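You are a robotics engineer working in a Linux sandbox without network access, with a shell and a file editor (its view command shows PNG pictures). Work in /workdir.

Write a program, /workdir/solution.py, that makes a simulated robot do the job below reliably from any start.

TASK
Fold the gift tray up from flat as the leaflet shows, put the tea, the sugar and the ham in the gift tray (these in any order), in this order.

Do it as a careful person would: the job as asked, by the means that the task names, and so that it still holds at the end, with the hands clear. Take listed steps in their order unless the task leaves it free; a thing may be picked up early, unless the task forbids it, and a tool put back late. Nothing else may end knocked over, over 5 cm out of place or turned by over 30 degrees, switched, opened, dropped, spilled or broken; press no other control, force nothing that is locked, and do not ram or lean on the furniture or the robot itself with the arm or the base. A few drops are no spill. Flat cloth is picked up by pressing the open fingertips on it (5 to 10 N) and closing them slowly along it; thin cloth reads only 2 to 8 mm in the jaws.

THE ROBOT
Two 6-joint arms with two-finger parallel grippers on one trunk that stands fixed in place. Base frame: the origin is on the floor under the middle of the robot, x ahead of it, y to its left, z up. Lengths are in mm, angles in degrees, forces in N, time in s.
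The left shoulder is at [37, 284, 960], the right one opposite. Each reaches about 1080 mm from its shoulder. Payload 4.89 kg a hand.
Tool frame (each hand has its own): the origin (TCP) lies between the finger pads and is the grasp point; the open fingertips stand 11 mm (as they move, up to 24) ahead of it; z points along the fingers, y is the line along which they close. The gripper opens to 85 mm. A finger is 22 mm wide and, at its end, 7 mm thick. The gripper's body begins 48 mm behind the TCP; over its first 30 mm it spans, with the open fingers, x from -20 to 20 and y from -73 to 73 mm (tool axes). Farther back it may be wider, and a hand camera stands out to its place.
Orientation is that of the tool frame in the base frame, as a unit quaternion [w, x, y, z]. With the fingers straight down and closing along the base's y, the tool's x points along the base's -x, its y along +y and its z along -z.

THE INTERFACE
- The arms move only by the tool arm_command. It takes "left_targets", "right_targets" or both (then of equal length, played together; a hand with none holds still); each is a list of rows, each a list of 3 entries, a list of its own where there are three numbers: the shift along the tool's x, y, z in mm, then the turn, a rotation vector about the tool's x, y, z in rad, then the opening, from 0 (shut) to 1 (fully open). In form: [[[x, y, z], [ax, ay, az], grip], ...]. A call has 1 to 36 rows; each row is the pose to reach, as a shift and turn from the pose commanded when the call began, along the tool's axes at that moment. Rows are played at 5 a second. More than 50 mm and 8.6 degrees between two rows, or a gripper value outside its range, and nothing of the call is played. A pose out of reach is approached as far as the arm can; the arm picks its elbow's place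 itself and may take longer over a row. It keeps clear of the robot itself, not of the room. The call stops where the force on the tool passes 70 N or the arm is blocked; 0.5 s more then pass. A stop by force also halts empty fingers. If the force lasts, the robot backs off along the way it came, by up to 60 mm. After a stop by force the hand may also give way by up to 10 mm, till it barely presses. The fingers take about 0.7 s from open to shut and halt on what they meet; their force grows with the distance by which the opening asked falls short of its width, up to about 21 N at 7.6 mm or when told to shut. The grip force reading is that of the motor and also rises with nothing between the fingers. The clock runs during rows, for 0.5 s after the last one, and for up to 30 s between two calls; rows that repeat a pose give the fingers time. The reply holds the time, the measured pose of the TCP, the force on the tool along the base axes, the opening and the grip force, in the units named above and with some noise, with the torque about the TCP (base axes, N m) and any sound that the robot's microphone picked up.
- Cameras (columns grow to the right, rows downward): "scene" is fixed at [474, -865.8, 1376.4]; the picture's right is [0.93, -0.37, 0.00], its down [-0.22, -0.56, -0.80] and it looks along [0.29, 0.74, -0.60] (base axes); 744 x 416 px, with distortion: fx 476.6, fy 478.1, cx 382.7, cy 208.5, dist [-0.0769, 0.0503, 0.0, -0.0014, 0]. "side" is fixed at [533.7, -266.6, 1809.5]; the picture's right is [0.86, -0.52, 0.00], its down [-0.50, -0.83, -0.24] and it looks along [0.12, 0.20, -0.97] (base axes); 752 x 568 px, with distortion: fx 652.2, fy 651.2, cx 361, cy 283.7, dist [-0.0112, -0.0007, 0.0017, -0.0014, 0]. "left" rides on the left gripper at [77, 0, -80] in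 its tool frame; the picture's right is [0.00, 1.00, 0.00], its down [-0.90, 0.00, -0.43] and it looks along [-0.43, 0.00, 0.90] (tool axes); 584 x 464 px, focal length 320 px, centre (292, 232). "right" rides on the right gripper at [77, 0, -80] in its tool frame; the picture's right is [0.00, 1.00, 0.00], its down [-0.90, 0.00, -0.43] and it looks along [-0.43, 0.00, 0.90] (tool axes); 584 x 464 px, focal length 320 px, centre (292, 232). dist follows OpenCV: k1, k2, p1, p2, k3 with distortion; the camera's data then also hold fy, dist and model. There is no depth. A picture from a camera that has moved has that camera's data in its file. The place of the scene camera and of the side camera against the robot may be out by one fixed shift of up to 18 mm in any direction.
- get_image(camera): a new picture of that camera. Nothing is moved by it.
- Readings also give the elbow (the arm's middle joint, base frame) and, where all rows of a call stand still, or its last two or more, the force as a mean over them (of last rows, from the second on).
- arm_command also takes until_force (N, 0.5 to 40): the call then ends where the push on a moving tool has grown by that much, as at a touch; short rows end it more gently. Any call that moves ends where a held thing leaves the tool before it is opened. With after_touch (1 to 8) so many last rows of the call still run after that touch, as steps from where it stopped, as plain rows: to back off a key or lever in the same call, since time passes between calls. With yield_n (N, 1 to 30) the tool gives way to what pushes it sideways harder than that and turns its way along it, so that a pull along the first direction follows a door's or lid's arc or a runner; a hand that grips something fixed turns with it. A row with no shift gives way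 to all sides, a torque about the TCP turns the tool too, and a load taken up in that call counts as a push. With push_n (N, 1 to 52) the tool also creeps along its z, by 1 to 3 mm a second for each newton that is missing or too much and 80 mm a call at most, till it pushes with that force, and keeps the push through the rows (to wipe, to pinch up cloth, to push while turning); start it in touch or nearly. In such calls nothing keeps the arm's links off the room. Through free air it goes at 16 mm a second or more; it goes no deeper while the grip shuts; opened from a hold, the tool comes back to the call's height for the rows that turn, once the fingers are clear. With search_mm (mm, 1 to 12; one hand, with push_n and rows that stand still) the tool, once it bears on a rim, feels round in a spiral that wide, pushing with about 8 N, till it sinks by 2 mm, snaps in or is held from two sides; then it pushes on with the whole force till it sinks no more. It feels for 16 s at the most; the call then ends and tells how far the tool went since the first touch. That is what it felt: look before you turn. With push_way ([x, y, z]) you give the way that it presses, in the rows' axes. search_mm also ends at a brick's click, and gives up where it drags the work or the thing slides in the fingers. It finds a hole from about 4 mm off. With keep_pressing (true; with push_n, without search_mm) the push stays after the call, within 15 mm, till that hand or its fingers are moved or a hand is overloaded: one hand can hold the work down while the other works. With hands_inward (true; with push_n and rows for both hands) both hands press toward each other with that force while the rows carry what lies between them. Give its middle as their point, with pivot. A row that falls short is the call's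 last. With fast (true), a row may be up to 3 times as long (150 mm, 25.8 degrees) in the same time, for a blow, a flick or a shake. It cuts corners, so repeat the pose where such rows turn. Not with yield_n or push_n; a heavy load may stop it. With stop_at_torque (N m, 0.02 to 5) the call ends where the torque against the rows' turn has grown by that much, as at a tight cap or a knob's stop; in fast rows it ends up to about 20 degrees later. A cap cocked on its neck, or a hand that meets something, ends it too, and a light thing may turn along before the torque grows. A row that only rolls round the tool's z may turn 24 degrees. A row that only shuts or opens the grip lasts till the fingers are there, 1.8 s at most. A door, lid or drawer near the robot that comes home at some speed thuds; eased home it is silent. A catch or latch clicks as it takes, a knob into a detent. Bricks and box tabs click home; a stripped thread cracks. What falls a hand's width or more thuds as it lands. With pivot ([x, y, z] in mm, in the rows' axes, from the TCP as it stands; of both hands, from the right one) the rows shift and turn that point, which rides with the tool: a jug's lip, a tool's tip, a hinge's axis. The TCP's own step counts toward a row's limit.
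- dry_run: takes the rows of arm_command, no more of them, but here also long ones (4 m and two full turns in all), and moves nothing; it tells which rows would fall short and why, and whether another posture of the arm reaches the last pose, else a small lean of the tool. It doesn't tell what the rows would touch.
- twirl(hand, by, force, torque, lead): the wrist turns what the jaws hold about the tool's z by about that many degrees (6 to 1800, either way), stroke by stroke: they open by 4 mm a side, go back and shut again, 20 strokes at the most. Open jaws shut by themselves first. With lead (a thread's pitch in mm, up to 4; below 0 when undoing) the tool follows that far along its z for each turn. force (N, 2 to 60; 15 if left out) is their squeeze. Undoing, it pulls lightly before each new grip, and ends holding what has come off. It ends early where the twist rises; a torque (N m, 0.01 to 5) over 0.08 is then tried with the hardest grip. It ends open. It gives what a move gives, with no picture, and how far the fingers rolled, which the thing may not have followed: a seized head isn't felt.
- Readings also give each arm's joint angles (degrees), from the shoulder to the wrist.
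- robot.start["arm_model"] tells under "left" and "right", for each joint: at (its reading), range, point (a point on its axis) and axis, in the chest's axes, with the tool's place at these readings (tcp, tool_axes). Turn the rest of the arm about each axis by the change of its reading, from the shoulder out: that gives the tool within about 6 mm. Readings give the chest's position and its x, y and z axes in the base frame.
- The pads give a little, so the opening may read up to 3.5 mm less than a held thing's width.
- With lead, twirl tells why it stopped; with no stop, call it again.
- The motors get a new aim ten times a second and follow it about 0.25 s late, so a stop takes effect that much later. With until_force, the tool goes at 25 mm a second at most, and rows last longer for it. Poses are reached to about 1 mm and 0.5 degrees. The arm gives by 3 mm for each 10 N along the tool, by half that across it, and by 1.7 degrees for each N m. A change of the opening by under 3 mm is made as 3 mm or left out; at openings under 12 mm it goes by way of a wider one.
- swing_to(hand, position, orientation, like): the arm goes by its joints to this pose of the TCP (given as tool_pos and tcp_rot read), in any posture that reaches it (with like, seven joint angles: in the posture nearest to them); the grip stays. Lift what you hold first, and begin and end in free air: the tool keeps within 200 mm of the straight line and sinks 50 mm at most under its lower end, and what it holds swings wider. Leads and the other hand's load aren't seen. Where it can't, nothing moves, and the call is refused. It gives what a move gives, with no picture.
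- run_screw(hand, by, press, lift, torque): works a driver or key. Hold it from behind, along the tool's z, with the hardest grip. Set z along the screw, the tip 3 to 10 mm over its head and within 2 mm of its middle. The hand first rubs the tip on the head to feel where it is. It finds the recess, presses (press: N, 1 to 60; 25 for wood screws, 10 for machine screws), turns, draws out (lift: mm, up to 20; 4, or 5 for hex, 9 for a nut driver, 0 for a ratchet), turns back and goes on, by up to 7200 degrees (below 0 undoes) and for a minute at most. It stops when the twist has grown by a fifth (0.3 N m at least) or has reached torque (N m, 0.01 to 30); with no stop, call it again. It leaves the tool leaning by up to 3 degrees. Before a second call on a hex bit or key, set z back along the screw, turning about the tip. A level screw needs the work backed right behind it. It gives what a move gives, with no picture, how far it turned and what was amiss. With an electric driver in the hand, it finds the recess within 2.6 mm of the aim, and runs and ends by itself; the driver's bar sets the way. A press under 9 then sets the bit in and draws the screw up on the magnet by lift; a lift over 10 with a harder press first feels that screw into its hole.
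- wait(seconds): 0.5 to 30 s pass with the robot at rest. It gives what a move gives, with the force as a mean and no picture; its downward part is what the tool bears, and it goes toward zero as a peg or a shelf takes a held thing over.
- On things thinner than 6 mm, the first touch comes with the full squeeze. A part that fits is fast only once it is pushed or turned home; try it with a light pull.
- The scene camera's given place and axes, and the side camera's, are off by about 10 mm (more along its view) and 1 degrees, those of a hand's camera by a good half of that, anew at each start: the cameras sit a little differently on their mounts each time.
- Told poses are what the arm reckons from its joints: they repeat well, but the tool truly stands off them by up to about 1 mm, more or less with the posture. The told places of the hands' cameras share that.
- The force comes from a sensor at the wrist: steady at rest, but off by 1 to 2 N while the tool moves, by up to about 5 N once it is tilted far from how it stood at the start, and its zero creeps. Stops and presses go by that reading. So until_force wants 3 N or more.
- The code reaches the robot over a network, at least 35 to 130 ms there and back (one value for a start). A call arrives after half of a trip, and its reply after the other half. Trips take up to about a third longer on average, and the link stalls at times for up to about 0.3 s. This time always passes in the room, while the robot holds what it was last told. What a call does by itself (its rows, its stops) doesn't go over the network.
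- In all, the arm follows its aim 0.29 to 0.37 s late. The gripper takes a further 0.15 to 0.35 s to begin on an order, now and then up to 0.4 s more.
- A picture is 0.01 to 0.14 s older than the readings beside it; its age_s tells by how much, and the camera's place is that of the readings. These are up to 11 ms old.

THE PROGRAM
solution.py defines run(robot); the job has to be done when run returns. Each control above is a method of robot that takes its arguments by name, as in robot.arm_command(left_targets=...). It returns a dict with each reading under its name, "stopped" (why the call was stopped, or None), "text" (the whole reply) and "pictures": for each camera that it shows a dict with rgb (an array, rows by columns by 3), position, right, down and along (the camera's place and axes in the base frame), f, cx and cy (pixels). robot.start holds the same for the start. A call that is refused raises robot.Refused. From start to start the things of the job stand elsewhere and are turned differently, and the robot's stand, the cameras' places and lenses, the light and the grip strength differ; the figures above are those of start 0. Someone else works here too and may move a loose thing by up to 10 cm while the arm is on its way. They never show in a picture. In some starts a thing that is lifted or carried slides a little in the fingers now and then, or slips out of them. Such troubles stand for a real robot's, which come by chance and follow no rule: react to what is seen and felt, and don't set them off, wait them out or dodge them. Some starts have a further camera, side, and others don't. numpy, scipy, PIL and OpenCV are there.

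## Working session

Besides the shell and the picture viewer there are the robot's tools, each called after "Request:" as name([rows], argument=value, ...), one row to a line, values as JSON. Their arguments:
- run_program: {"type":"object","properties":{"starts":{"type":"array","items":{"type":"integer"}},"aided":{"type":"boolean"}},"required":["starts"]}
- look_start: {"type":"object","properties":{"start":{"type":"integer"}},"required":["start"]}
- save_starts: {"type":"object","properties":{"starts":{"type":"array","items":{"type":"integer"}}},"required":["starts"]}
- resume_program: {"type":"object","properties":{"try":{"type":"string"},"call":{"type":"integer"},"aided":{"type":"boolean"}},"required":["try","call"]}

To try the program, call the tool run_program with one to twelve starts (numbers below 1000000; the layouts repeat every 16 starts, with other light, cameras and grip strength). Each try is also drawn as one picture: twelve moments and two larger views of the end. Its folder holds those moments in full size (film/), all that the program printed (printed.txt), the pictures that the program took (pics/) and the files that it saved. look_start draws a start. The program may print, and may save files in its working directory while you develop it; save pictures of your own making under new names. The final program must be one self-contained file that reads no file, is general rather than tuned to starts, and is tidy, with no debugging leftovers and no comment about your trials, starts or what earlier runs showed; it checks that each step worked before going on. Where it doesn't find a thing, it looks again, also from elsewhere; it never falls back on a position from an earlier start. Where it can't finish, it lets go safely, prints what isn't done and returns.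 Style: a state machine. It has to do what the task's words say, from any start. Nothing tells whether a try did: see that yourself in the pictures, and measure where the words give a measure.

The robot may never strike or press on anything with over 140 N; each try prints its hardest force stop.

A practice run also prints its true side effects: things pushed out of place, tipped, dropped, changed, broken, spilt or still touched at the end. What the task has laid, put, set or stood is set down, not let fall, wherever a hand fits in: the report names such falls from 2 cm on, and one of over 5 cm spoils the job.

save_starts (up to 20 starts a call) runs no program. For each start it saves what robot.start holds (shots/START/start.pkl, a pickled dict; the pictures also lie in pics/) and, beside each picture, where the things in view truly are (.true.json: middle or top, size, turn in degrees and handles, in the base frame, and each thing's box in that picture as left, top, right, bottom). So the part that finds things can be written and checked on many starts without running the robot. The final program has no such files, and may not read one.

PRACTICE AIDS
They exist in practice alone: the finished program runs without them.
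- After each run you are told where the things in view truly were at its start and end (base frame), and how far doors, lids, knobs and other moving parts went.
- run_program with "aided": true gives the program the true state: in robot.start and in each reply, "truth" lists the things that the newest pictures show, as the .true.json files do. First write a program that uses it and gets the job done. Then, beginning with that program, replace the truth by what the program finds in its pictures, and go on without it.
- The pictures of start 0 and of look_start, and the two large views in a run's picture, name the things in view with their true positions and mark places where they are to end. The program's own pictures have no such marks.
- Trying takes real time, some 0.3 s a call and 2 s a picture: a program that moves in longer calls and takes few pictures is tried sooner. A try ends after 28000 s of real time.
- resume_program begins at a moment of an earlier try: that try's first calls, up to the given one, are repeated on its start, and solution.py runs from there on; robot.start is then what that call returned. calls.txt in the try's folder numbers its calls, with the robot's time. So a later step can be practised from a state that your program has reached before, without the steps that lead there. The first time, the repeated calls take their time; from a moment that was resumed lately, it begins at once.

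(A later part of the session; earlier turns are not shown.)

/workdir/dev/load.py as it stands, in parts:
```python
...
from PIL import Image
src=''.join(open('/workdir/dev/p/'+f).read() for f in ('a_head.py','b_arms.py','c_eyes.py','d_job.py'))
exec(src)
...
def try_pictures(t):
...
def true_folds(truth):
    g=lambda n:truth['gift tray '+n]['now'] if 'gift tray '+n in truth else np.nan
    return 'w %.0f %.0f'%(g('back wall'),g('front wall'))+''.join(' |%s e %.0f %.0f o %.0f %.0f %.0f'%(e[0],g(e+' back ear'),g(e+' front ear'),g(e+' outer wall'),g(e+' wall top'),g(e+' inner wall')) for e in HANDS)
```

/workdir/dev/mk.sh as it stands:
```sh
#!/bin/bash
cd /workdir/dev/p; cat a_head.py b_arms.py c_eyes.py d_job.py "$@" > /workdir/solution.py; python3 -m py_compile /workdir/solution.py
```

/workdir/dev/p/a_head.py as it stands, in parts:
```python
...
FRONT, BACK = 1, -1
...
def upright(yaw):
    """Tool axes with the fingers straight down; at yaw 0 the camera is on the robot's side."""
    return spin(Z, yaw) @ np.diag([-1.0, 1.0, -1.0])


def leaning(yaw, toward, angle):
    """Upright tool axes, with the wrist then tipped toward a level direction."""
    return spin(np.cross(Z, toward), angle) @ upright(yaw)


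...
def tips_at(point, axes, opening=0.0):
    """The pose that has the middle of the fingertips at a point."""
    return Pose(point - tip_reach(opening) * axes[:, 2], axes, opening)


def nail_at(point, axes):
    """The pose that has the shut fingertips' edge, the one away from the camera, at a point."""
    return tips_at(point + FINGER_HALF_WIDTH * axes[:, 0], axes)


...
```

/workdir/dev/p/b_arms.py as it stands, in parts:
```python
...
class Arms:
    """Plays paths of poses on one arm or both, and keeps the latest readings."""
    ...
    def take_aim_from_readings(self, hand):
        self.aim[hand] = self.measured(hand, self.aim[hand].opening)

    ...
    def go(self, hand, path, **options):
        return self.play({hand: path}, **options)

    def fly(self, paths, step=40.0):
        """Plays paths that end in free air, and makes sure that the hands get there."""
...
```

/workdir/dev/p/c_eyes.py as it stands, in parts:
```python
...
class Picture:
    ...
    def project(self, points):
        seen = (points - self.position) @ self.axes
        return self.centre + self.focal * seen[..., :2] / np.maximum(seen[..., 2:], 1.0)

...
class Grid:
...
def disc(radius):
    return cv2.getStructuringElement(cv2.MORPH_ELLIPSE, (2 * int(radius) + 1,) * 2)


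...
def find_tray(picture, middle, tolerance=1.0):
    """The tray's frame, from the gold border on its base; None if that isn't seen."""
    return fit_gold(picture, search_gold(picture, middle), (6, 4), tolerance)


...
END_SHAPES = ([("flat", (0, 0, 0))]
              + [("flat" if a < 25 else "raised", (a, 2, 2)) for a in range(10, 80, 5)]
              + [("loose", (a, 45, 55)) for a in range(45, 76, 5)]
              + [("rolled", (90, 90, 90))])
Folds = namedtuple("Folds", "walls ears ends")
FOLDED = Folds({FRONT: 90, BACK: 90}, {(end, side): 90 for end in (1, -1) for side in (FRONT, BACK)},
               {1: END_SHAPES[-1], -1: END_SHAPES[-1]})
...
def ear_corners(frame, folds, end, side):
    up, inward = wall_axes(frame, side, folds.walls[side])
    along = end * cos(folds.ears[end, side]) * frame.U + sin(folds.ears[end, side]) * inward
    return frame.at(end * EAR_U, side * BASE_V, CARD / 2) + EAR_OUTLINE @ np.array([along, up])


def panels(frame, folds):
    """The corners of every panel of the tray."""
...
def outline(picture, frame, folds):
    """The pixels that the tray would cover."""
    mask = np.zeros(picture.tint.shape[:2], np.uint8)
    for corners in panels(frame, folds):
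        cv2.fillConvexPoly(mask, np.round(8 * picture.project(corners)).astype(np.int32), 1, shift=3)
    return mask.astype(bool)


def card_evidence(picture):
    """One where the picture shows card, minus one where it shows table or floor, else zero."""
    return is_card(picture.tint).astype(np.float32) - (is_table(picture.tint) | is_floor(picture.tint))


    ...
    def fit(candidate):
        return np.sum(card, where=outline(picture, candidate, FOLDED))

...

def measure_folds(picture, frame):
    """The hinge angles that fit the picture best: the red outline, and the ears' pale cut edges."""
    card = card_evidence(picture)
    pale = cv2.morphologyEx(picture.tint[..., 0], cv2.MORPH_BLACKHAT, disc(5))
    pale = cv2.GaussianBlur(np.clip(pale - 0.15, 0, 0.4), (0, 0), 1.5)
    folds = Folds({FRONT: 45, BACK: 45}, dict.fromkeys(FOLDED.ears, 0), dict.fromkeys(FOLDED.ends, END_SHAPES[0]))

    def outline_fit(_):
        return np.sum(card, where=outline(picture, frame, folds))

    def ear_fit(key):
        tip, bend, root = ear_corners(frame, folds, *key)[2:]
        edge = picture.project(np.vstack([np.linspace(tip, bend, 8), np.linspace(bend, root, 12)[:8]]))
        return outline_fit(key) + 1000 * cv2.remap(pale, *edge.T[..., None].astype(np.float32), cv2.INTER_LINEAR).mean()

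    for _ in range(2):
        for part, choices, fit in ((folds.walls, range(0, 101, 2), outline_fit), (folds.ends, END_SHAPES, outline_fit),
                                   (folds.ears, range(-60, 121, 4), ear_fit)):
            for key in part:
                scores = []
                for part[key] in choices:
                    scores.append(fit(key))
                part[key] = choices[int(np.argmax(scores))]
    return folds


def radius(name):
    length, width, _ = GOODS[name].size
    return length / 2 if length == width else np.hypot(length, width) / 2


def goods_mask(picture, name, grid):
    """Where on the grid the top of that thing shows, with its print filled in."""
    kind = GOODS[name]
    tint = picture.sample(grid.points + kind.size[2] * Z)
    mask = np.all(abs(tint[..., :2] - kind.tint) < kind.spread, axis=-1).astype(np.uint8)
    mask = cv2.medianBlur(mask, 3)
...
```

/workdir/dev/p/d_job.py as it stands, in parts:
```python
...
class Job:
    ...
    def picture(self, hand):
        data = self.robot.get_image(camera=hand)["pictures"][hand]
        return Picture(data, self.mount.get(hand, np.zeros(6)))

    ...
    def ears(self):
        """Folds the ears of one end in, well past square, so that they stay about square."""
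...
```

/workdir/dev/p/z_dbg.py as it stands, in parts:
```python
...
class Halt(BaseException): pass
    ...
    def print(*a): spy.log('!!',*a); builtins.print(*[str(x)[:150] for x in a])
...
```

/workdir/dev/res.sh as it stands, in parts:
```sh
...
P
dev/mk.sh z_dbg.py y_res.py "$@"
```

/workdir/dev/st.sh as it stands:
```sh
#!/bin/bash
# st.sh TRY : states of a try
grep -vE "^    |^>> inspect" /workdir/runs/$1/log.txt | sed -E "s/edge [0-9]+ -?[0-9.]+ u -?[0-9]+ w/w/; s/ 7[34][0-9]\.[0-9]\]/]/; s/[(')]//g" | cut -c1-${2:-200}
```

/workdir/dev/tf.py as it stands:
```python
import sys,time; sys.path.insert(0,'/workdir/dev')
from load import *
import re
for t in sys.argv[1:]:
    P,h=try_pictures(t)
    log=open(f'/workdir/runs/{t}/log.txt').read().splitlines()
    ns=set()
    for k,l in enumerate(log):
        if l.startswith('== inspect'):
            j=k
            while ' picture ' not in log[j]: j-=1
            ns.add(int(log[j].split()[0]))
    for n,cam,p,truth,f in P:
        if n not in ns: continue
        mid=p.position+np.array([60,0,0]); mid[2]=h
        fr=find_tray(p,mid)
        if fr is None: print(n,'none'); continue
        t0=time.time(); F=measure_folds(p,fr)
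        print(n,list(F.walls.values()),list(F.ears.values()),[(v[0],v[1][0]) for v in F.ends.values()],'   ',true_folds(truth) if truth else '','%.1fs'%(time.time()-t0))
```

Request:
run_program(starts=[12,15], aided=true)

```text
start 12: the program ran to its end; ended at 777 s after 353 calls; force stops 0; side effects: none; picture: runs/031_start12/film.png
truly, at the start (base frame, mm): gift tray middle [563.0, 30.0, 741.0], turned 131.0 degrees; tea middle [655.0, 265.0, 750.0], turned -101.0 degrees; gift tray inside top [560.0, 28.0, 743.0], turned 131.0 degrees; sugar middle [641.0, -466.0, 750.0], turned 132.0 degrees; ham middle [546.0, -450.0, 751.0], turned 121.0 degrees; gift tray right front ear middle [545.0, 193.0, 741.0], turned to 0.0 degrees (shut 90.0, open 0.0); gift tray front wall middle [634.0, 92.0, 741.0], turned to 0.0 degrees (shut 90.0, open 0.0); gift tray right outer wall middle [474.0, 133.0, 741.0], turned to 0.0 degrees (shut 90.0, open 0.0); gift tray left back ear middle [581.0, -132.0, 741.0], turned to 0.0 degrees (shut 90.0, open 0.0); gift tray right wall top middle [454.0, 156.0, 741.0], turned to 0.0 degrees (shut 90.0, open 0.0); gift tray right inner wall middle [434.0, 179.0, 741.0], turned to 0.0 degrees (shut 90.0, open 0.0); gift tray left front ear middle [721.0, -11.0, 741.0], turned to 0.0 degrees (shut 90.0, open 0.0); gift tray right back ear middle [405.0, 71.0, 741.0], turned to 0.0 degrees (shut 90.0, open 0.0); gift tray back wall middle [492.0, -31.0, 741.0], turned to 0.0 degrees (shut 90.0, open 0.0); gift tray left inner wall middle [692.0, -119.0, 741.0], turned to 0.0 degrees (shut 90.0, open 0.0); gift tray left wall top middle [672.0, -96.0, 741.0], turned to 0.0 degrees (shut 90.0, open 0.0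)
truly, at the end (base frame, mm): gift tray middle [546.0, 0.0, 741.0], turned -90.0 degrees; tea middle [548.0, 37.0, 753.0], turned -180.0 degrees; gift tray inside top [550.0, 0.0, 743.0], turned -90.0 degrees; sugar middle [582.0, -37.0, 753.0], turned 90.0 degrees; ham middle [515.0, -36.0, 754.0], turned 121.0 degrees; gift tray left wall top middle [546.0, 105.0, 796.0], turned to 94.7 degrees (shut 90.0, open 0.0); gift tray right wall top middle [546.0, -105.0, 796.0], turned to 93.8 degrees (shut 90.0, open 0.0); gift tray left outer wall middle [546.0, 108.0, 769.0], turned to 89.5 degrees (shut 90.0, open 0.0); gift tray left front ear middle [509.0, 105.0, 768.0], turned to 89.6 degrees (shut 90.0, open 0.0); gift tray right outer wall middle [546.0, -109.0, 769.0], turned to 89.5 degrees (shut 90.0, open 0.0); gift tray right front ear middle [509.0, -105.0, 768.0], turned to 89.6 degrees (shut 90.0, open 0.0); gift tray left inner wall middle [546.0, 101.0, 769.0], turned to 84.6 degrees (shut 90.0, open 0.0); gift tray right inner wall middle [546.0, -102.0, 769.0], turned to 85.4 degrees (shut 90.0, open 0.0); gift tray left back ear middle [583.0, 105.0, 768.0], turned to 89.6 degrees (shut 90.0, open 0.0); gift tray right back ear middle [583.0, -105.0, 768.0], turned to 89.6 degrees (shut 90.0, open 0.0); gift tray front wall middle [479.0, 0.0, 769.0], turned to 89.8 degrees (shut 90.0, open 0.0)
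truly, parts that move: gift tray right front ear turns from 90 (shut) to 0 (open) degrees: 0 at the start, -48.4 to 153.1 on the way, 89.6 at the end; gift tray front wall turns from 90 (shut) to 0 (open) degrees: 0 at the start, 0 to 151.8 on the way, 89.8 at the end; gift tray right outer wall turns from 90 (shut) to 0 (open) degrees: 0 at the start, -0.1 to 90.5 on the way, 89.5 at the end; gift tray left back ear turns from 90 (shut) to 0 (open) degrees: 0 at the start, -50.9 to 152.9 on the way, 89.6 at the end; gift tray right wall top turns from 90 (shut) to 0 (open) degrees: 0 at the start, 0 to 98.7 on the way, 93.8 at the end; gift tray right inner wall turns from 90 (shut) to 0 (open) degrees: 0 at the start, 0 to 109.6 on the way, 85.4 at the end; gift tray left front ear turns from 90 (shut) to 0 (open) degrees: 0 at the start, -48.4 to 154.1 on the way, 89.6 at the end; gift tray right back ear turns from 90 (shut) to 0 (open) degrees: 0 at the start, -50.9 to 152 on the way, 89.6 at the end
The gift tray is folded, and the tea, the sugar and the ham are in it.

start 15: the program ran to its end; ended at 813 s after 364 calls; force stops 0; side effects: none; picture: runs/031_start15/film.png
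truly, at the start (base frame, mm): gift tray middle [560.0, -103.0, 741.0], turned -137.0 degrees; tea middle [766.0, 209.0, 750.0], turned -70.0 degrees; gift tray inside top [563.0, -106.0, 743.0], turned -137.0 degrees; sugar middle [613.0, -319.0, 750.0], turned -26.0 degrees; ham middle [639.0, -418.0, 751.0], turned -82.0 degrees; gift tray left front ear middle [595.0, 57.0, 741.0], turned to 0.0 degrees (shut 90.0, open 0.0); gift tray right back ear middle [526.0, -263.0, 741.0], turned to 0.0 degrees (shut 90.0, open 0.0); gift tray front wall middle [496.0, -35.0, 741.0], turned to 0.0 degrees (shut 90.0, open 0.0); gift tray left outer wall middle [659.0, -10.0, 741.0], turned to 0.0 degrees (shut 90.0, open 0.0); gift tray left wall top middle [682.0, 11.0, 741.0], turned to 0.0 degrees (shut 90.0, open 0.0); gift tray left inner wall middle [704.0, 32.0, 741.0], turned to 0.0 degrees (shut 90.0, open 0.0); gift tray right wall top middle [439.0, -218.0, 741.0], turned to 0.0 degrees (shut 90.0, open 0.0); gift tray right inner wall middle [417.0, -238.0, 741.0], turned to 0.0 degrees (shut 90.0, open 0.0); gift tray right outer wall middle [461.0, -196.0, 741.0], turned to 0.0 degrees (shut 90.0, open 0.0); gift tray back wall middle [625.0, -172.0, 741.0], turned to 0.0 degrees (shut 90.0, open 0.0); gift tray left back ear middle [722.0, -78.0, 741.0], turned to 0.0 degrees (shut 90.0, open 0.0)
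truly, at the end (base frame, mm): gift tray middle [549.0, 2.0, 741.0], turned 90.0 degrees; tea middle [549.0, 41.0, 753.0], turned 3.0 degrees; gift tray inside top [545.0, 2.0, 743.0], turned 90.0 degrees; sugar middle [582.0, -30.0, 753.0], turned -90.0 degrees; ham middle [521.0, -36.0, 754.0], turned -35.0 degrees; gift tray right wall top middle [548.0, 107.0, 796.0], turned to 94.0 degrees (shut 90.0, open 0.0); gift tray left wall top middle [549.0, -103.0, 796.0], turned to 93.8 degrees (shut 90.0, open 0.0); gift tray right back ear middle [511.0, 107.0, 768.0], turned to 89.6 degrees (shut 90.0, open 0.0); gift tray right outer wall middle [548.0, 111.0, 769.0], turned to 89.5 degrees (shut 90.0, open 0.0); gift tray left back ear middle [512.0, -103.0, 768.0], turned to 89.6 degrees (shut 90.0, open 0.0); gift tray left outer wall middle [549.0, -106.0, 769.0], turned to 89.5 degrees (shut 90.0, open 0.0); gift tray right inner wall middle [548.0, 104.0, 769.0], turned to 85.3 degrees (shut 90.0, open 0.0); gift tray left inner wall middle [549.0, -99.0, 769.0], turned to 85.4 degrees (shut 90.0, open 0.0); gift tray right front ear middle [585.0, 107.0, 768.0], turned to 89.6 degrees (shut 90.0, open 0.0); gift tray left front ear middle [586.0, -103.0, 768.0], turned to 89.6 degrees (shut 90.0, open 0.0); gift tray back wall middle [482.0, 2.0, 769.0], turned to 90.0 degrees (shut 90.0, open 0.0)
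truly, parts that move: gift tray left front ear turns from 90 (shut) to 0 (open) degrees: 0 at the start, -58 to 152.5 on the way, 89.6 at the end; gift tray right back ear turns from 90 (shut) to 0 (open) degrees: 0 at the start, -55.4 to 155.7 on the way, 89.6 at the end; gift tray front wall turns from 90 (shut) to 0 (open) degrees: 0 at the start, 0 to 154.5 on the way, 89.8 at the end; gift tray left outer wall turns from 90 (shut) to 0 (open) degrees: 0 at the start, 0 to 90.5 on the way, 89.5 at the end; gift tray left wall top turns from 90 (shut) to 0 (open) degrees: 0 at the start, 0 to 99.1 on the way, 93.8 at the end; gift tray left inner wall turns from 90 (shut) to 0 (open) degrees: 0 at the start, 0 to 108.5 on the way, 85.4 at the end; gift tray right wall top turns from 90 (shut) to 0 (open) degrees: 0 at the start, 0 to 98.8 on the way, 94 at the end; gift tray right inner wall turns from 90 (shut) to 0 (open) degrees: 0 at the start, 0 to 108.1 on the way, 85.3 at the end
The gift tray is folded, and the tea, the sugar and the ham are in it.
```

```bash
cd /workdir; dev/st.sh 031_start12 190 | grep -v "^>>" | sed -E 's/^ +truth/      T/' | cut -c1-150; grep -E "^!!" runs/031_start15/log.txt; grep -E "^>>" runs/031_start15/log.txt | awk '{printf "%s ",$2}' | sed 's/inspect //g'
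```

```text
== survey: tray [560.2  31. ] 0.0 edge 404 -0.3 u None    -> calibrate 
== calibrate: tray [560.1  29.8] 40.9 edge 408 -0.2 u None  {tea: [654.0, 265.0], -12, ham: [545.0, -451.0], -45, sugar: [640.0, -467.0], 41} {left: a
== inspect: tray [563.6  29.7] 40.7 w [4, 0] e [0, 0, 0, 0] [flat, 0, flat, 0]   -> slide 
== inspect: tray [500.7   2.9] 13.6 w [4, 0] e [0, 0, 0, 0] [flat, 0, flat, 0]   -> slide 
== inspect: tray [497.    1.1] 2.7 w [4, 0] e [0, 0, 0, 0] [flat, 0, flat, 0]   -> long_wall 
== inspect: tray [501.9   0.9] 0.3 w [96, 0] e [-32, 0, -28, 0] [flat, 0, flat, 0]   -> carry 
== inspect: tray [495.6  -1.6] -0.6 w [4, 92] e [0, -28, 0, -28] [flat, 0, flat, 0]   -> long_wall 
== inspect: tray [499.7  -2.1] -2.9 w [92, 92] e [-24, -28, -28, -28] [flat, 0, flat, 0]   -> ears 
== inspect: tray [500.2  -2.3] -2.9 w [86, 88] e [88, 88, 120, -28] [flat, 0, flat, 0]   -> ears 
== inspect: tray [500.3  -1.9] -2.9 w [86, 88] e [88, 88, 120, 88] [flat, 0, flat, 0]   -> carry 
== inspect: tray [518.3  -1.3] 27.5 w [92, 88] e [88, 88, 120, 88] [flat, 0, flat, 0]   -> outer_wall 
== inspect: tray [520.5  -0.5] 26.1 w [92, 88] e [88, 88, 116, 88] [raised, 45, flat, 0]   -> carry 
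== inspect: tray [518.4  -0.8] -28.3 w [92, 92] e [88, 88, -28, 88] [raised, 45, flat, 0]   -> carry 
== inspect: tray [497.   -0. ] -0.5 w [92, 92] e [88, 88, -28, 88] [raised, 45, flat, 0]   -> ears 
== inspect: tray [498.3  -0.6] -0.6 w [86, 90] e [88, 88, 88, 88] [raised, 45, flat, 0]   -> carry 
== inspect: tray [516.8  -0.3] -28.4 w [92, 92] e [88, 88, 88, 88] [raised, 45, flat, 0]   -> outer_wall 
== inspect: tray [519.5  -1.4] -27.3 w [92, 92] e [88, 88, 88, 88] [raised, 45, raised, 45]   -> carry 
== inspect: tray [544.8  -0.9] -0.1 w [92, 92] e [88, 88, 88, 88] [raised, 45, raised, 45]   -> roll 
== inspect: tray [545.   -0.7] -0.1 w [92, 92] e [120, 120, 88, 88] [rolled, 90, raised, 45]   -> roll 
== inspect: tray [545.3  -0.5] -0.1 w [92, 92] e [76, 120, 80, 120] [rolled, 90, rolled, 90] {tea: [657.0, 267.0], -12, ham: [545.0, -451.0], -45, sug
== inspect: tray [545.3  -0.5] -0.2 w [92, 92] e [120, 120, 80, 80] [rolled, 90, rolled, 90] {tea: [548.0, 36.0], 0, ham: [545.0, -451.0], -45, sugar:
== inspect: tray [545.1  -0.5] -0.3 w [92, 92] e [120, 120, 120, 120] [rolled, 90, rolled, 90] {tea: [548.0, 36.0], 0, ham: [517.0, -36.0], 0, sugar: 
== inspect: tray [545.1  -0.3] -0.1 w [92, 92] e [120, 120, 80, 80] [rolled, 90, rolled, 90] {tea: [548.0, 36.0], 0, ham: [517.0, -36.0], 0, sugar: [5
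!! The gift tray is folded, and the tea, the sugar and the ham are in it.
!! The gift tray is folded, and the tea, the sugar and the ham are in it.
survey calibrate slide slide long_wall carry long_wall ears ears carry outer_wall carry carry ears carry outer_wall carry roll roll pack pack pack 
```

View /workdir/runs/031_start12/film.png

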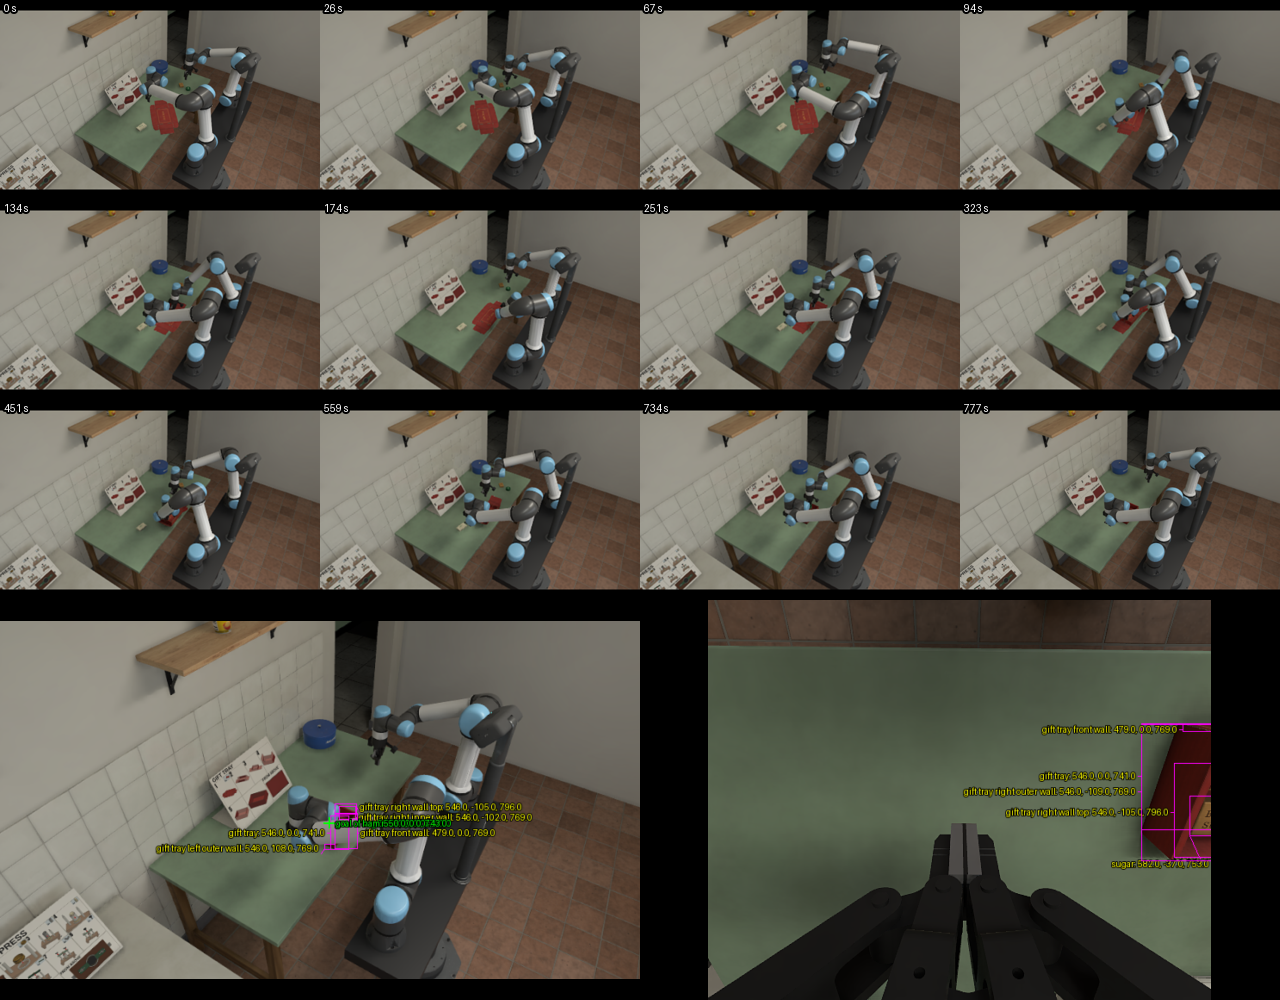

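```bash
cd /workdir; python3 dev/tf.py 031_start12 | cut -c1-170; cat > /tmp/t3.py <<'E'
import sys,time; sys.path.insert(0,'/workdir/dev')
from load import *
t=sys.argv[1]; ns=list(map(int,sys.argv[2:]))
P,h=try_pictures(t)
ims=[]
for n,cam,p,truth,f in P:
    if n not in ns: continue
    mid=p.position+np.array([60,0,0]); mid[2]=h
    fr=find_tray(p,mid); F=measure_folds(p,fr)
    im=cv2.resize(cv2.imread(f),None,fx=2,fy=2,interpolation=cv2.INTER_CUBIC)[60:640]
    for c in panels(fr,F):
        q=p.project(c)*2+0.5-[0,60]
        for a in q: cv2.circle(im,tuple(np.round(a).astype(int)),2,(255,255,0),-1)
    ims.append(im)
cv2.imwrite('/workdir/v/m.png',np.vstack(ims))
E
```

```text
44 [4, 0] [0, 0, 0, 0] [('flat', 0), ('flat', 0)]     w -0 -0 |l e 0 -0 o -0 -0 -0 |r e -0 -0 o -0 -0 -0 0.5s
58 [4, 0] [0, 0, 0, 0] [('flat', 0), ('flat', 0)]     w 0 0 |l e 0 0 o 0 0 0 |r e 0 0 o 0 -0 -0 0.5s
69 [4, 0] [0, 0, 0, 0] [('flat', 0), ('flat', 0)]     w 0 0 |l e 0 0 o 0 0 0 |r e 0 0 o 0 -0 -0 0.5s
90 [96, 0] [-32, 0, -28, 0] [('flat', 0), ('flat', 0)]     w 90 0 |l e -26 0 o 0 0 -0 |r e -26 0 o 0 -0 -0 0.5s
99 [4, 92] [0, -28, 0, -28] [('flat', 0), ('flat', 0)]     w 90 0 |l e -26 0 o 0 0 0 |r e -26 0 o 0 -0 -0 0.5s
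118 [92, 92] [-24, -28, -28, -28] [('flat', 0), ('flat', 0)]     w 90 90 |l e -26 -25 o 0 0 0 |r e -26 -25 o 0 -0 -0 0.5s
139 [86, 88] [88, 88, 120, -28] [('flat', 0), ('flat', 0)]     w 85 84 |l e 90 90 o 0 0 0 |r e -26 -25 o 0 -0 -0 0.5s
155 [86, 88] [88, 88, 120, 88] [('flat', 0), ('flat', 0)]     w 85 84 |l e 90 90 o 0 0 0 |r e 89 -25 o 0 -0 -0 0.5s
163 [92, 88] [88, 88, 120, 88] [('flat', 0), ('flat', 0)]     w 85 90 |l e 90 90 o 0 0 0 |r e 89 -25 o 0 0 -0 0.5s
178 [92, 88] [88, 88, 116, 88] [('raised', 45), ('flat', 0)]     w 85 90 |l e 90 90 o 46 1 1 |r e 89 -25 o 0 0 0 0.5s
186 [92, 92] [88, 88, -28, 88] [('raised', 45), ('flat', 0)]     w 90 90 |l e 90 90 o 45 1 1 |r e 89 -25 o 0 0 0 0.5s
194 [92, 92] [88, 88, -28, 88] [('raised', 45), ('flat', 0)]     w 89 90 |l e 90 90 o 45 1 1 |r e 89 -25 o -0 0 0 0.5s
210 [86, 92] [88, 88, 88, 88] [('raised', 45), ('flat', 0)]     w 89 85 |l e 90 90 o 45 1 1 |r e 89 90 o 0 0 -0 0.5s
219 [92, 92] [88, 88, 88, 88] [('raised', 45), ('flat', 0)]     w 89 90 |l e 90 90 o 45 1 1 |r e 89 90 o 0 0 -0 0.5s
236 [92, 92] [88, 88, 88, 88] [('raised', 45), ('raised', 45)]     w 89 90 |l e 90 90 o 45 1 1 |r e 89 90 o 46 1 1 0.5s
245 [92, 92] [88, 88, 88, 88] [('raised', 45), ('raised', 45)]     w 89 90 |l e 90 90 o 45 1 1 |r e 89 90 o 46 1 1 0.5s
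272 [92, 92] [120, 120, 88, 88] [('rolled', 90), ('raised', 45)]     w 89 90 |l e 90 90 o 90 95 85 |r e 89 90 o 46 1 1 0.5s
298 [92, 92] [76, 120, 80, 120] [('rolled', 90), ('rolled', 90)]     w 89 90 |l e 90 90 o 90 95 85 |r e 90 90 o 90 94 85 0.5s
318 [92, 92] [120, 120, 80, 80] [('rolled', 90), ('rolled', 90)]     w 89 90 |l e 90 90 o 90 95 85 |r e 90 90 o 90 94 85 0.5s
335 [92, 92] [120, 120, 80, 120] [('rolled', 90), ('rolled', 90)]     w 89 90 |l e 90 90 o 90 95 85 |r e 90 90 o 90 94 85 0.5s
352 [92, 92] [120, 120, 80, 80] [('rolled', 90), ('rolled', 90)]     w 89 90 |l e 90 90 o 90 95 85 |r e 90 90 o 90 94 85 0.5s
```

```bash
cd /workdir; python3 /tmp/t3.py 031_start12 139 163
```

```text
(no output)
```

View /workdir/v/m.png

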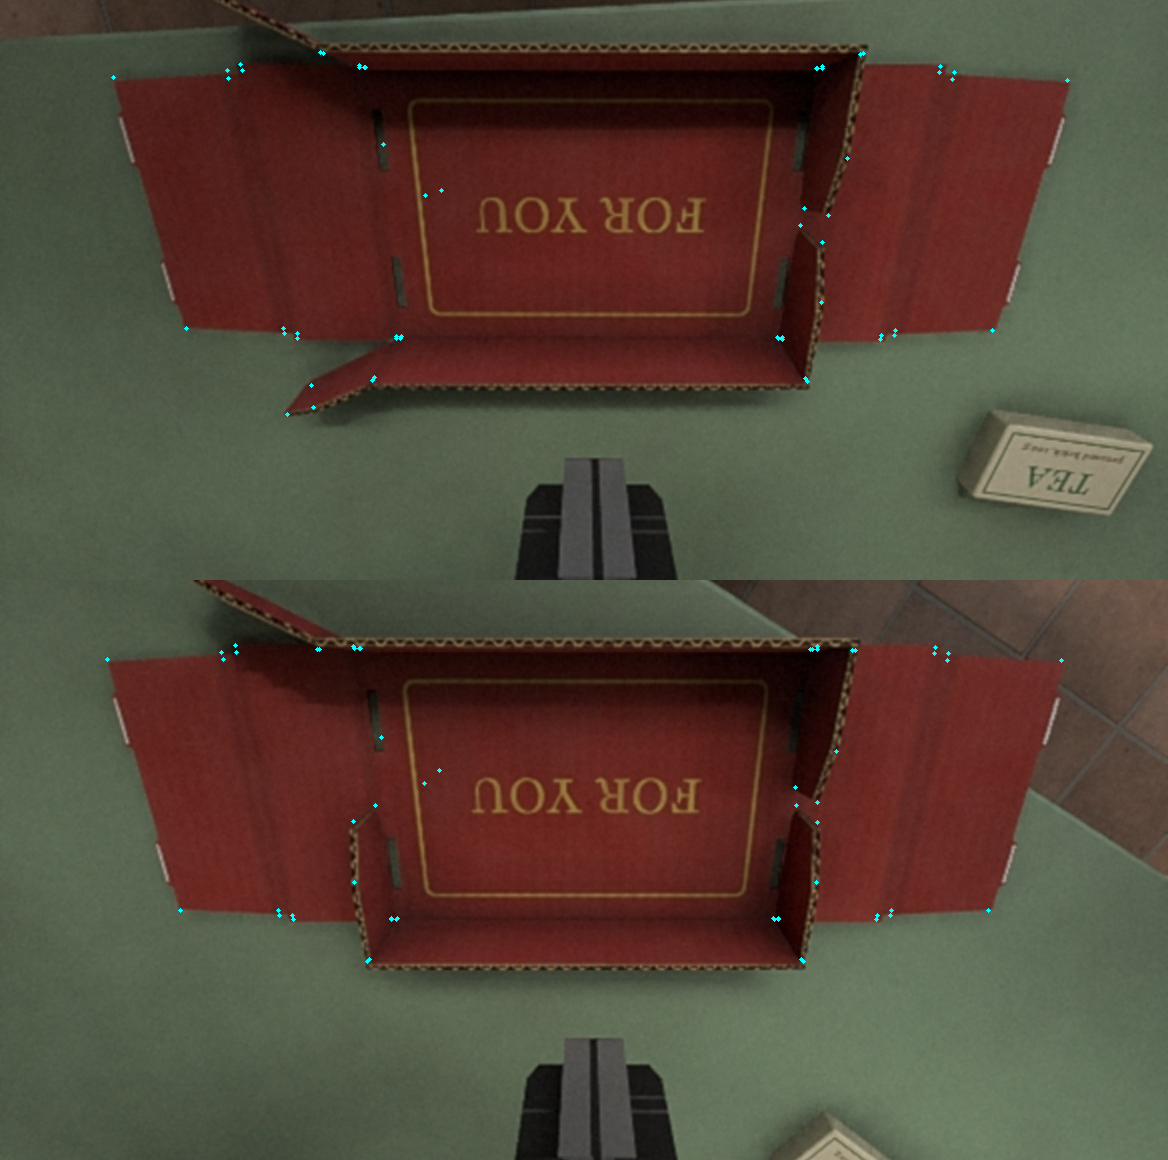

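```bash
cd /workdir; cat > /tmp/t4.py <<'E'
import sys,time; sys.path.insert(0,'/workdir/dev')
from load import *
for t in sys.argv[1:]:
    P,h=try_pictures(t)
    log=open(f'/workdir/runs/{t}/log.txt').read().splitlines()
    ns=set()
    for k,l in enumerate(log):
        if l.startswith('== inspect'):
            j=k
            while ' picture ' not in log[j]: j-=1
            ns.add(int(log[j].split()[0]))
    for n,cam,p,truth,f in P:
        if n not in ns: continue
        mid=p.position+np.array([60,0,0]); mid[2]=h
        fr=find_tray(p,mid)
        if fr is None: continue
        F=measure_folds(p,fr)
        if min(F.walls.values())<45 or all(v[0]=='rolled' for v in F.ends.values()): continue
        pale = cv2.morphologyEx(p.tint[..., 0], cv2.MORPH_BLACKHAT, disc(5))
        pale = cv2.GaussianBlur(np.clip(pale - 0.15, 0, 0.4), (0, 0), 1.5)
        out=[]
        for key in F.ears:
            sc={}
            keep=F.ears[key]
            for a in range(40,121,4):
                F.ears[key]=a
                tip,bend,root=ear_corners(fr,F,*key)[2:]
                edge=p.project(np.vstack([np.linspace(tip,bend,8),np.linspace(bend,root,12)[:8]]))
                sc[a]=np.percentile(cv2.remap(pale,*edge.T[...,None].astype(np.float32),cv2.INTER_LINEAR),30)
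            F.ears[key]=keep
            a=max(sc,key=sc.get); out.append(f'{a}:{sc[a]:.2f}')
        print(n,*out,'  ',true_folds(truth))
E
python3 /tmp/t4.py 031_start12 031_start15 028_start8 028_start10 | cut -c1-130
```

```text
118 120:0.00 120:0.02 120:0.00 116:0.01    w 90 90 |l e -26 -25 o 0 0 0 |r e -26 -25 o 0 -0 -0
139 92:0.20 88:0.23 120:0.00 112:0.01    w 85 84 |l e 90 90 o 0 0 0 |r e -26 -25 o 0 -0 -0
155 92:0.20 88:0.23 120:0.00 88:0.24    w 85 84 |l e 90 90 o 0 0 0 |r e 89 -25 o 0 -0 -0
163 88:0.20 88:0.23 120:0.00 88:0.27    w 85 90 |l e 90 90 o 0 0 0 |r e 89 -25 o 0 0 -0
178 88:0.29 88:0.31 120:0.00 88:0.25    w 85 90 |l e 90 90 o 46 1 1 |r e 89 -25 o 0 0 0
186 88:0.27 88:0.29 120:0.00 88:0.29    w 90 90 |l e 90 90 o 45 1 1 |r e 89 -25 o 0 0 0
194 88:0.27 88:0.29 120:0.01 88:0.28    w 89 90 |l e 90 90 o 45 1 1 |r e 89 -25 o -0 0 0
210 88:0.29 88:0.30 92:0.16 88:0.24    w 89 85 |l e 90 90 o 45 1 1 |r e 89 90 o 0 0 -0
219 88:0.27 88:0.29 88:0.17 88:0.28    w 89 90 |l e 90 90 o 45 1 1 |r e 89 90 o 0 0 -0
236 88:0.28 88:0.28 88:0.25 88:0.30    w 89 90 |l e 90 90 o 45 1 1 |r e 89 90 o 46 1 1
245 88:0.28 88:0.30 88:0.22 88:0.30    w 89 90 |l e 90 90 o 45 1 1 |r e 89 90 o 46 1 1
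272 100:0.00 104:0.00 88:0.20 88:0.31    w 89 90 |l e 90 90 o 90 95 85 |r e 89 90 o 46 1 1
119 120:0.00 120:0.01 120:0.00 116:0.01    w 91 89 |l e -29 -31 o 0 0 0 |r e -29 -31 o 0 0 0
139 92:0.29 88:0.27 120:0.01 116:0.01    w 85 86 |l e -29 -31 o 0 0 0 |r e 92 89 o 0 0 0
158 92:0.28 88:0.27 120:0.00 88:0.24    w 85 86 |l e -29 90 o 0 0 0 |r e 92 88 o 0 0 0
169 92:0.29 88:0.28 120:0.00 88:0.23    w 85 90 |l e -29 90 o -0 0 0 |r e 92 88 o 0 0 0
188 92:0.34 88:0.34 120:0.00 88:0.27    w 85 90 |l e -29 90 o 0 0 0 |r e 92 89 o 47 3 1
198 92:0.26 88:0.30 120:0.00 88:0.26    w 90 90 |l e -29 90 o 0 0 0 |r e 92 88 o 46 3 1
206 92:0.30 88:0.31 120:0.01 88:0.26    w 90 89 |l e -29 90 o 0 0 0 |r e 92 88 o 46 3 1
221 92:0.31 88:0.32 88:0.22 88:0.27    w 86 89 |l e 90 90 o 0 0 0 |r e 92 88 o 46 3 1
229 92:0.30 88:0.30 88:0.25 88:0.27    w 90 89 |l e 90 90 o 0 0 0 |r e 92 88 o 45 3 1
245 92:0.30 88:0.30 88:0.30 88:0.33    w 90 89 |l e 90 90 o 46 1 1 |r e 92 88 o 45 3 1
255 92:0.29 88:0.31 88:0.26 88:0.28    w 90 90 |l e 90 90 o 46 1 1 |r e 91 88 o 45 3 1
282 116:0.00 120:0.00 88:0.27 88:0.31    w 90 90 |l e 90 90 o 46 1 1 |r e 90 90 o 90 94 85
158 120:0.00 112:0.00 120:0.00 112:0.00    w 89 89 |l e -22 -22 o 0 0 0 |r e -22 -22 o 0 0 -0
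180 88:0.25 88:0.21 120:0.00 108:0.00    w 84 84 |l e -22 -22 o 0 0 0 |r e 89 88 o 0 0 -0
196 88:0.25 88:0.22 120:0.00 88:0.19    w 84 84 |l e -22 89 o 0 0 0 |r e 89 88 o 0 0 -0
204 88:0.26 88:0.24 120:0.00 88:0.23    w 84 90 |l e -22 89 o 0 0 0 |r e 89 88 o 0 0 -0
221 88:0.32 88:0.30 120:0.00 88:0.24    w 84 90 |l e -22 89 o 0 0 0 |r e 89 88 o 46 1 1
229 88:0.27 88:0.27 120:0.00 88:0.24    w 89 90 |l e -22 89 o 0 0 0 |r e 89 88 o 45 1 1
237 88:0.29 88:0.27 120:0.00 88:0.22    w 89 90 |l e -22 89 o 0 0 0 |r e 89 88 o 45 1 1
254 88:0.30 88:0.25 88:0.25 88:0.23    w 85 90 |l e 89 89 o 0 0 0 |r e 89 88 o 45 1 1
262 88:0.28 88:0.26 88:0.24 88:0.24    w 89 90 |l e 89 89 o 0 0 0 |r e 89 88 o 44 1 1
280 88:0.29 88:0.27 88:0.29 88:0.28    w 89 90 |l e 89 89 o 46 1 1 |r e 89 88 o 44 1 1
288 88:0.28 88:0.25 88:0.25 88:0.26    w 89 90 |l e 89 89 o 45 1 1 |r e 89 88 o 44 1 1
317 96:0.00 104:0.00 88:0.18 88:0.27    w 89 90 |l e 89 89 o 45 1 1 |r e 90 90 o 90 94 85
217 120:0.00 116:0.01 120:0.00 120:0.01    w 94 90 |l e -37 -35 o 0 0 0 |r e -37 -35 o 0 0 -0
238 92:0.24 88:0.20 120:0.00 112:0.01    w 86 87 |l e -37 -35 o 0 0 0 |r e 93 87 o 0 0 -0
258 92:0.25 84:0.17 88:0.20 88:0.20    w 88 87 |l e 90 91 o 0 0 0 |r e 93 87 o 0 0 -0
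270 92:0.26 88:0.21 88:0.24 88:0.22    w 88 90 |l e 90 91 o -0 0 0 |r e 93 87 o -0 0 -0
286 92:0.29 88:0.20 88:0.24 88:0.20    w 88 90 |l e 90 91 o 0 0 0 |r e 93 87 o 0 0 -0
304 92:0.27 88:0.19 88:0.22 88:0.20    w 88 90 |l e 90 91 o 0 0 0 |r e 93 87 o 0 0 -0
322 92:0.28 88:0.19 88:0.24 88:0.22    w 88 90 |l e 90 91 o 0 0 0 |r e 93 87 o 0 0 -0
340 92:0.27 88:0.19 88:0.26 88:0.19    w 88 90 |l e 90 91 o 0 0 0 |r e 93 87 o 0 0 -0
357 92:0.28 88:0.20 88:0.25 88:0.18    w 88 90 |l e 90 91 o 0 0 -0 |r e 93 87 o 0 0 -0
373 92:0.27 88:0.19 88:0.24 88:0.20    w 88 90 |l e 90 90 o 0 0 -0 |r e 93 87 o 0 0 -0
```

```bash
cd /workdir; cat > dev/ed.py <<'E'
def sub(f,a,b):
    f='/workdir/dev/p/'+f
    s=open(f).read(); assert s.count(a)==1,(f,a,s.count(a)); open(f,'w').write(s.replace(a,b))
def between(f,a,b,new):
    "replaces from the start of a up to the start of b"
    f='/workdir/dev/p/'+f
    s=open(f).read(); assert s.count(a)==1,(a,s.count(a)); i=s.index(a); j=s.index(b,i+1)
    open(f,'w').write(s[:i]+new+s[j:])
A,B,C,D,ZD='a_head.py','b_arms.py','c_eyes.py','d_job.py','z_dbg.py'
E
python3 - <<'E'
import sys; sys.path.insert(0,'/workdir/dev')
from ed import *
between(C,'def measure_folds(picture, frame):','def radius(name):','''def measure_folds(picture, frame):
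    """The hinge angles that fit the picture best: the red outline, and the ears' pale cut edges."""
    card = card_evidence(picture)
    pale = cv2.morphologyEx(picture.tint[..., 0], cv2.MORPH_BLACKHAT, disc(5))
    pale = cv2.GaussianBlur(np.clip(pale - 0.15, 0, 0.4), (0, 0), 1.5)
    folds = Folds({FRONT: 45, BACK: 45}, dict.fromkeys(FOLDED.ears, 0), dict.fromkeys(FOLDED.ends, END_SHAPES[0]))

    def outline_fit(_):
        return np.sum(card, where=outline(picture, frame, folds))

    def cut_edge_fit(key):
        tip, bend, root = ear_corners(frame, folds, *key)[2:]
        edge = picture.project(np.vstack([np.linspace(tip, bend, 8), np.linspace(bend, root, 12)[:8]]))
        return np.percentile(cv2.remap(pale, *edge.T[..., None].astype(np.float32), cv2.INTER_LINEAR), 30)

    def choose(part, key, choices, fit):
        scores = []
        for part[key] in choices:
            scores.append(fit(key))
        part[key] = choices[int(np.argmax(scores))]
        return max(scores)

    for _ in range(2):
        for side in folds.walls:
            choose(folds.walls, side, range(0, 101, 2), outline_fit)
        for end in folds.ends:
            choose(folds.ends, end, END_SHAPES, outline_fit)
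        for key in folds.ears:
            if folds.ends[key[0]][0] in ("loose", "rolled"):
                folds.ears[key] = 90
            elif choose(folds.ears, key, range(40, 121, 4), cut_edge_fit) < 0.07:
                choose(folds.ears, key, range(-60, 40, 4), outline_fit)
    return folds


''')
E
python3 dev/tf.py 031_start15 028_start10 | cut -c1-170
cat > dev/p/x_short.py <<'E'
def run(robot):
    A=Arms(robot)
    A.fly({'right':[tips_at(np.array([520,-380,950.]),upright(0))],'left':[tips_at(np.array([520,150,930.]),upright(0))]})
    A.go('left',[nail_at(np.array([280,0,860.]),leaning(0,-X,35)),nail_at(np.array([280,0,715.]),leaning(0,-X,35))])
    print(A.reply['text']); print({k:v for k,v in A.reply.items() if k not in('text','pictures','truth')})
    A.take_aim_from_readings('left')
    A.go('left',[tips_at(np.array([520,150,930.]),upright(0)),tips_at(np.array([1150,150,930.]),upright(0))])
    print(A.reply['text'],A.reply['stopped'])
E
dev/mk.sh x_short.py
```

```text
43 [2, 0] [0, 0, 0, 0] [('flat', 0), ('flat', 0)]     w -0 -0 |l e 0 -0 o 0 -0 -0 |r e 0 -0 o 0 -0 -0 0.4s
58 [2, 0] [0, 0, 0, 0] [('flat', 0), ('flat', 0)]     w 0 0 |l e 0 0 o 0 -0 0 |r e 0 0 o 0 -0 -0 0.4s
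69 [2, 0] [0, 0, 0, 0] [('flat', 0), ('flat', 0)]     w 0 0 |l e 0 0 o 0 -0 -0 |r e 0 0 o 0 0 0 0.4s
89 [98, 0] [-32, 0, -36, 0] [('flat', 0), ('flat', 0)]     w 0 92 |l e 0 -31 o 0 0 -0 |r e 0 -31 o 0 0 0 0.4s
98 [4, 92] [0, -32, 0, -32] [('flat', 0), ('flat', 0)]     w 0 89 |l e 1 -31 o 0 0 0 |r e 0 -31 o 0 0 0 0.4s
119 [100, 92] [-36, -32, -36, -32] [('flat', 0), ('flat', 0)]     w 91 89 |l e -29 -31 o 0 0 0 |r e -29 -31 o 0 0 0 0.4s
139 [88, 88] [92, 88, -32, -32] [('flat', 0), ('flat', 0)]     w 85 86 |l e -29 -31 o 0 0 0 |r e 92 89 o 0 0 0 0.3s
158 [88, 88] [92, 88, -32, 88] [('flat', 0), ('flat', 0)]     w 85 86 |l e -29 90 o 0 0 0 |r e 92 88 o 0 0 0 0.3s
169 [88, 92] [92, 88, 36, 88] [('flat', 0), ('flat', 0)]     w 85 90 |l e -29 90 o -0 0 0 |r e 92 88 o 0 0 0 0.3s
188 [86, 92] [92, 88, 20, 88] [('raised', 45), ('flat', 0)]     w 85 90 |l e -29 90 o 0 0 0 |r e 92 89 o 47 3 1 0.3s
198 [92, 92] [92, 88, -32, 88] [('raised', 45), ('flat', 0)]     w 90 90 |l e -29 90 o 0 0 0 |r e 92 88 o 46 3 1 0.3s
206 [92, 92] [92, 88, -32, 88] [('raised', 45), ('flat', 0)]     w 90 89 |l e -29 90 o 0 0 0 |r e 92 88 o 46 3 1 0.3s
221 [88, 92] [92, 88, 88, 88] [('raised', 45), ('flat', 0)]     w 86 89 |l e 90 90 o 0 0 0 |r e 92 88 o 46 3 1 0.3s
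229 [92, 92] [92, 88, 88, 88] [('raised', 45), ('flat', 0)]     w 90 89 |l e 90 90 o 0 0 0 |r e 92 88 o 45 3 1 0.2s
245 [92, 92] [92, 88, 88, 88] [('raised', 45), ('raised', 45)]     w 90 89 |l e 90 90 o 46 1 1 |r e 92 88 o 45 3 1 0.2s
255 [92, 92] [92, 88, 88, 88] [('raised', 45), ('raised', 45)]     w 90 90 |l e 90 90 o 46 1 1 |r e 91 88 o 45 3 1 0.2s
282 [92, 92] [90, 90, 88, 88] [('rolled', 90), ('raised', 45)]     w 90 90 |l e 90 90 o 46 1 1 |r e 90 90 o 90 94 85 0.2s
308 [92, 92] [90, 90, 90, 90] [('rolled', 90), ('rolled', 90)]     w 90 90 |l e 90 90 o 90 94 85 |r e 90 90 o 90 94 85 0.2s
324 [92, 92] [90, 90, 90, 90] [('rolled', 90), ('rolled', 90)]     w 90 90 |l e 90 90 o 90 94 85 |r e 90 90 o 90 94 85 0.2s
344 [94, 92] [90, 90, 90, 90] [('rolled', 90), ('rolled', 90)]     w 90 90 |l e 90 90 o 90 94 85 |r e 90 90 o 90 94 85 0.2s
362 [94, 92] [90, 90, 90, 90] [('rolled', 90), ('rolled', 90)]     w 90 90 |l e 90 90 o 90 94 85 |r e 90 90 o 90 94 85 0.2s
47 [0, 0] [0, 0, 0, 0] [('flat', 0), ('flat', 0)]     w -0 -0 |l e 0 -0 o 0 -0 -0 |r e -0 -0 o 0 -0 -0 0.4s
61 [4, 0] [0, 0, 0, 0] [('flat', 0), ('flat', 0)]     w 0 0 |l e 0 0 o 0 -0 0 |r e 0 0 o 0 -0 -0 0.4s
72 [4, 0] [0, 0, 0, 0] [('flat', 0), ('flat', 0)]     w 0 0 |l e 0 0 o 0 -0 0 |r e 0 0 o 0 0 0 0.4s
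99 [18, 0] [0, 0, 0, 0] [('flat', 0), ('flat', 0)]     w 0 17 |l e 0 0 o 0 -0 0 |r e 0 0 o 0 0 0 0.4s
126 [26, 0] [0, 0, 0, 0] [('flat', 0), ('flat', 0)]     w 0 24 |l e 0 0 o 0 -0 -0 |r e 0 0 o 0 0 0 0.4s
154 [96, 0] [-36, 0, -40, 0] [('flat', 0), ('flat', 0)]     w 0 93 |l e 0 -35 o 0 -0 -0 |r e 0 -35 o 0 0 -0 0.4s
162 [8, 92] [0, -36, 0, -36] [('flat', 0), ('flat', 0)]     w 0 90 |l e 0 -35 o 0 0 0 |r e 0 -35 o -0 0 0 0.4s
189 [24, 92] [0, -36, 0, -36] [('flat', 0), ('flat', 0)]     w 24 90 |l e 0 -35 o 0 0 0 |r e 0 -35 o 0 0 0 0.4s
217 [90, 92] [-36, -36, -36, -36] [('flat', 0), ('flat', 0)]     w 94 90 |l e -37 -35 o 0 0 0 |r e -37 -35 o 0 0 -0 0.4s
238 [88, 88] [92, 88, -40, -36] [('flat', 0), ('flat', 0)]     w 86 87 |l e -37 -35 o 0 0 0 |r e 93 87 o 0 0 -0 0.3s
258 [90, 90] [92, 84, 88, 88] [('flat', 0), ('flat', 0)]     w 88 87 |l e 90 91 o 0 0 0 |r e 93 87 o 0 0 -0 0.2s
270 [90, 92] [92, 88, 88, 88] [('flat', 0), ('flat', 0)]     w 88 90 |l e 90 91 o -0 0 0 |r e 93 87 o -0 0 -0 0.2s
286 [90, 92] [92, 88, 88, 88] [('flat', 0), ('flat', 0)]     w 88 90 |l e 90 91 o 0 0 0 |r e 93 87 o 0 0 -0 0.2s
304 [90, 92] [92, 88, 88, 88] [('flat', 0), ('flat', 0)]     w 88 90 |l e 90 91 o 0 0 0 |r e 93 87 o 0 0 -0 0.2s
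322 [90, 92] [92, 88, 88, 88] [('flat', 0), ('flat', 0)]     w 88 90 |l e 90 91 o 0 0 0 |r e 93 87 o 0 0 -0 0.2s
340 [90, 92] [92, 88, 88, 88] [('flat', 0), ('flat', 0)]     w 88 90 |l e 90 91 o 0 0 0 |r e 93 87 o 0 0 -0 0.2s
357 [90, 92] [92, 88, 88, 88] [('flat', 0), ('flat', 0)]     w 88 90 |l e 90 91 o 0 0 -0 |r e 93 87 o 0 0 -0 0.2s
373 [90, 92] [92, 88, 88, 88] [('flat', 0), ('flat', 0)]     w 88 90 |l e 90 90 o 0 0 -0 |r e 93 87 o 0 0 -0 0.2s
```

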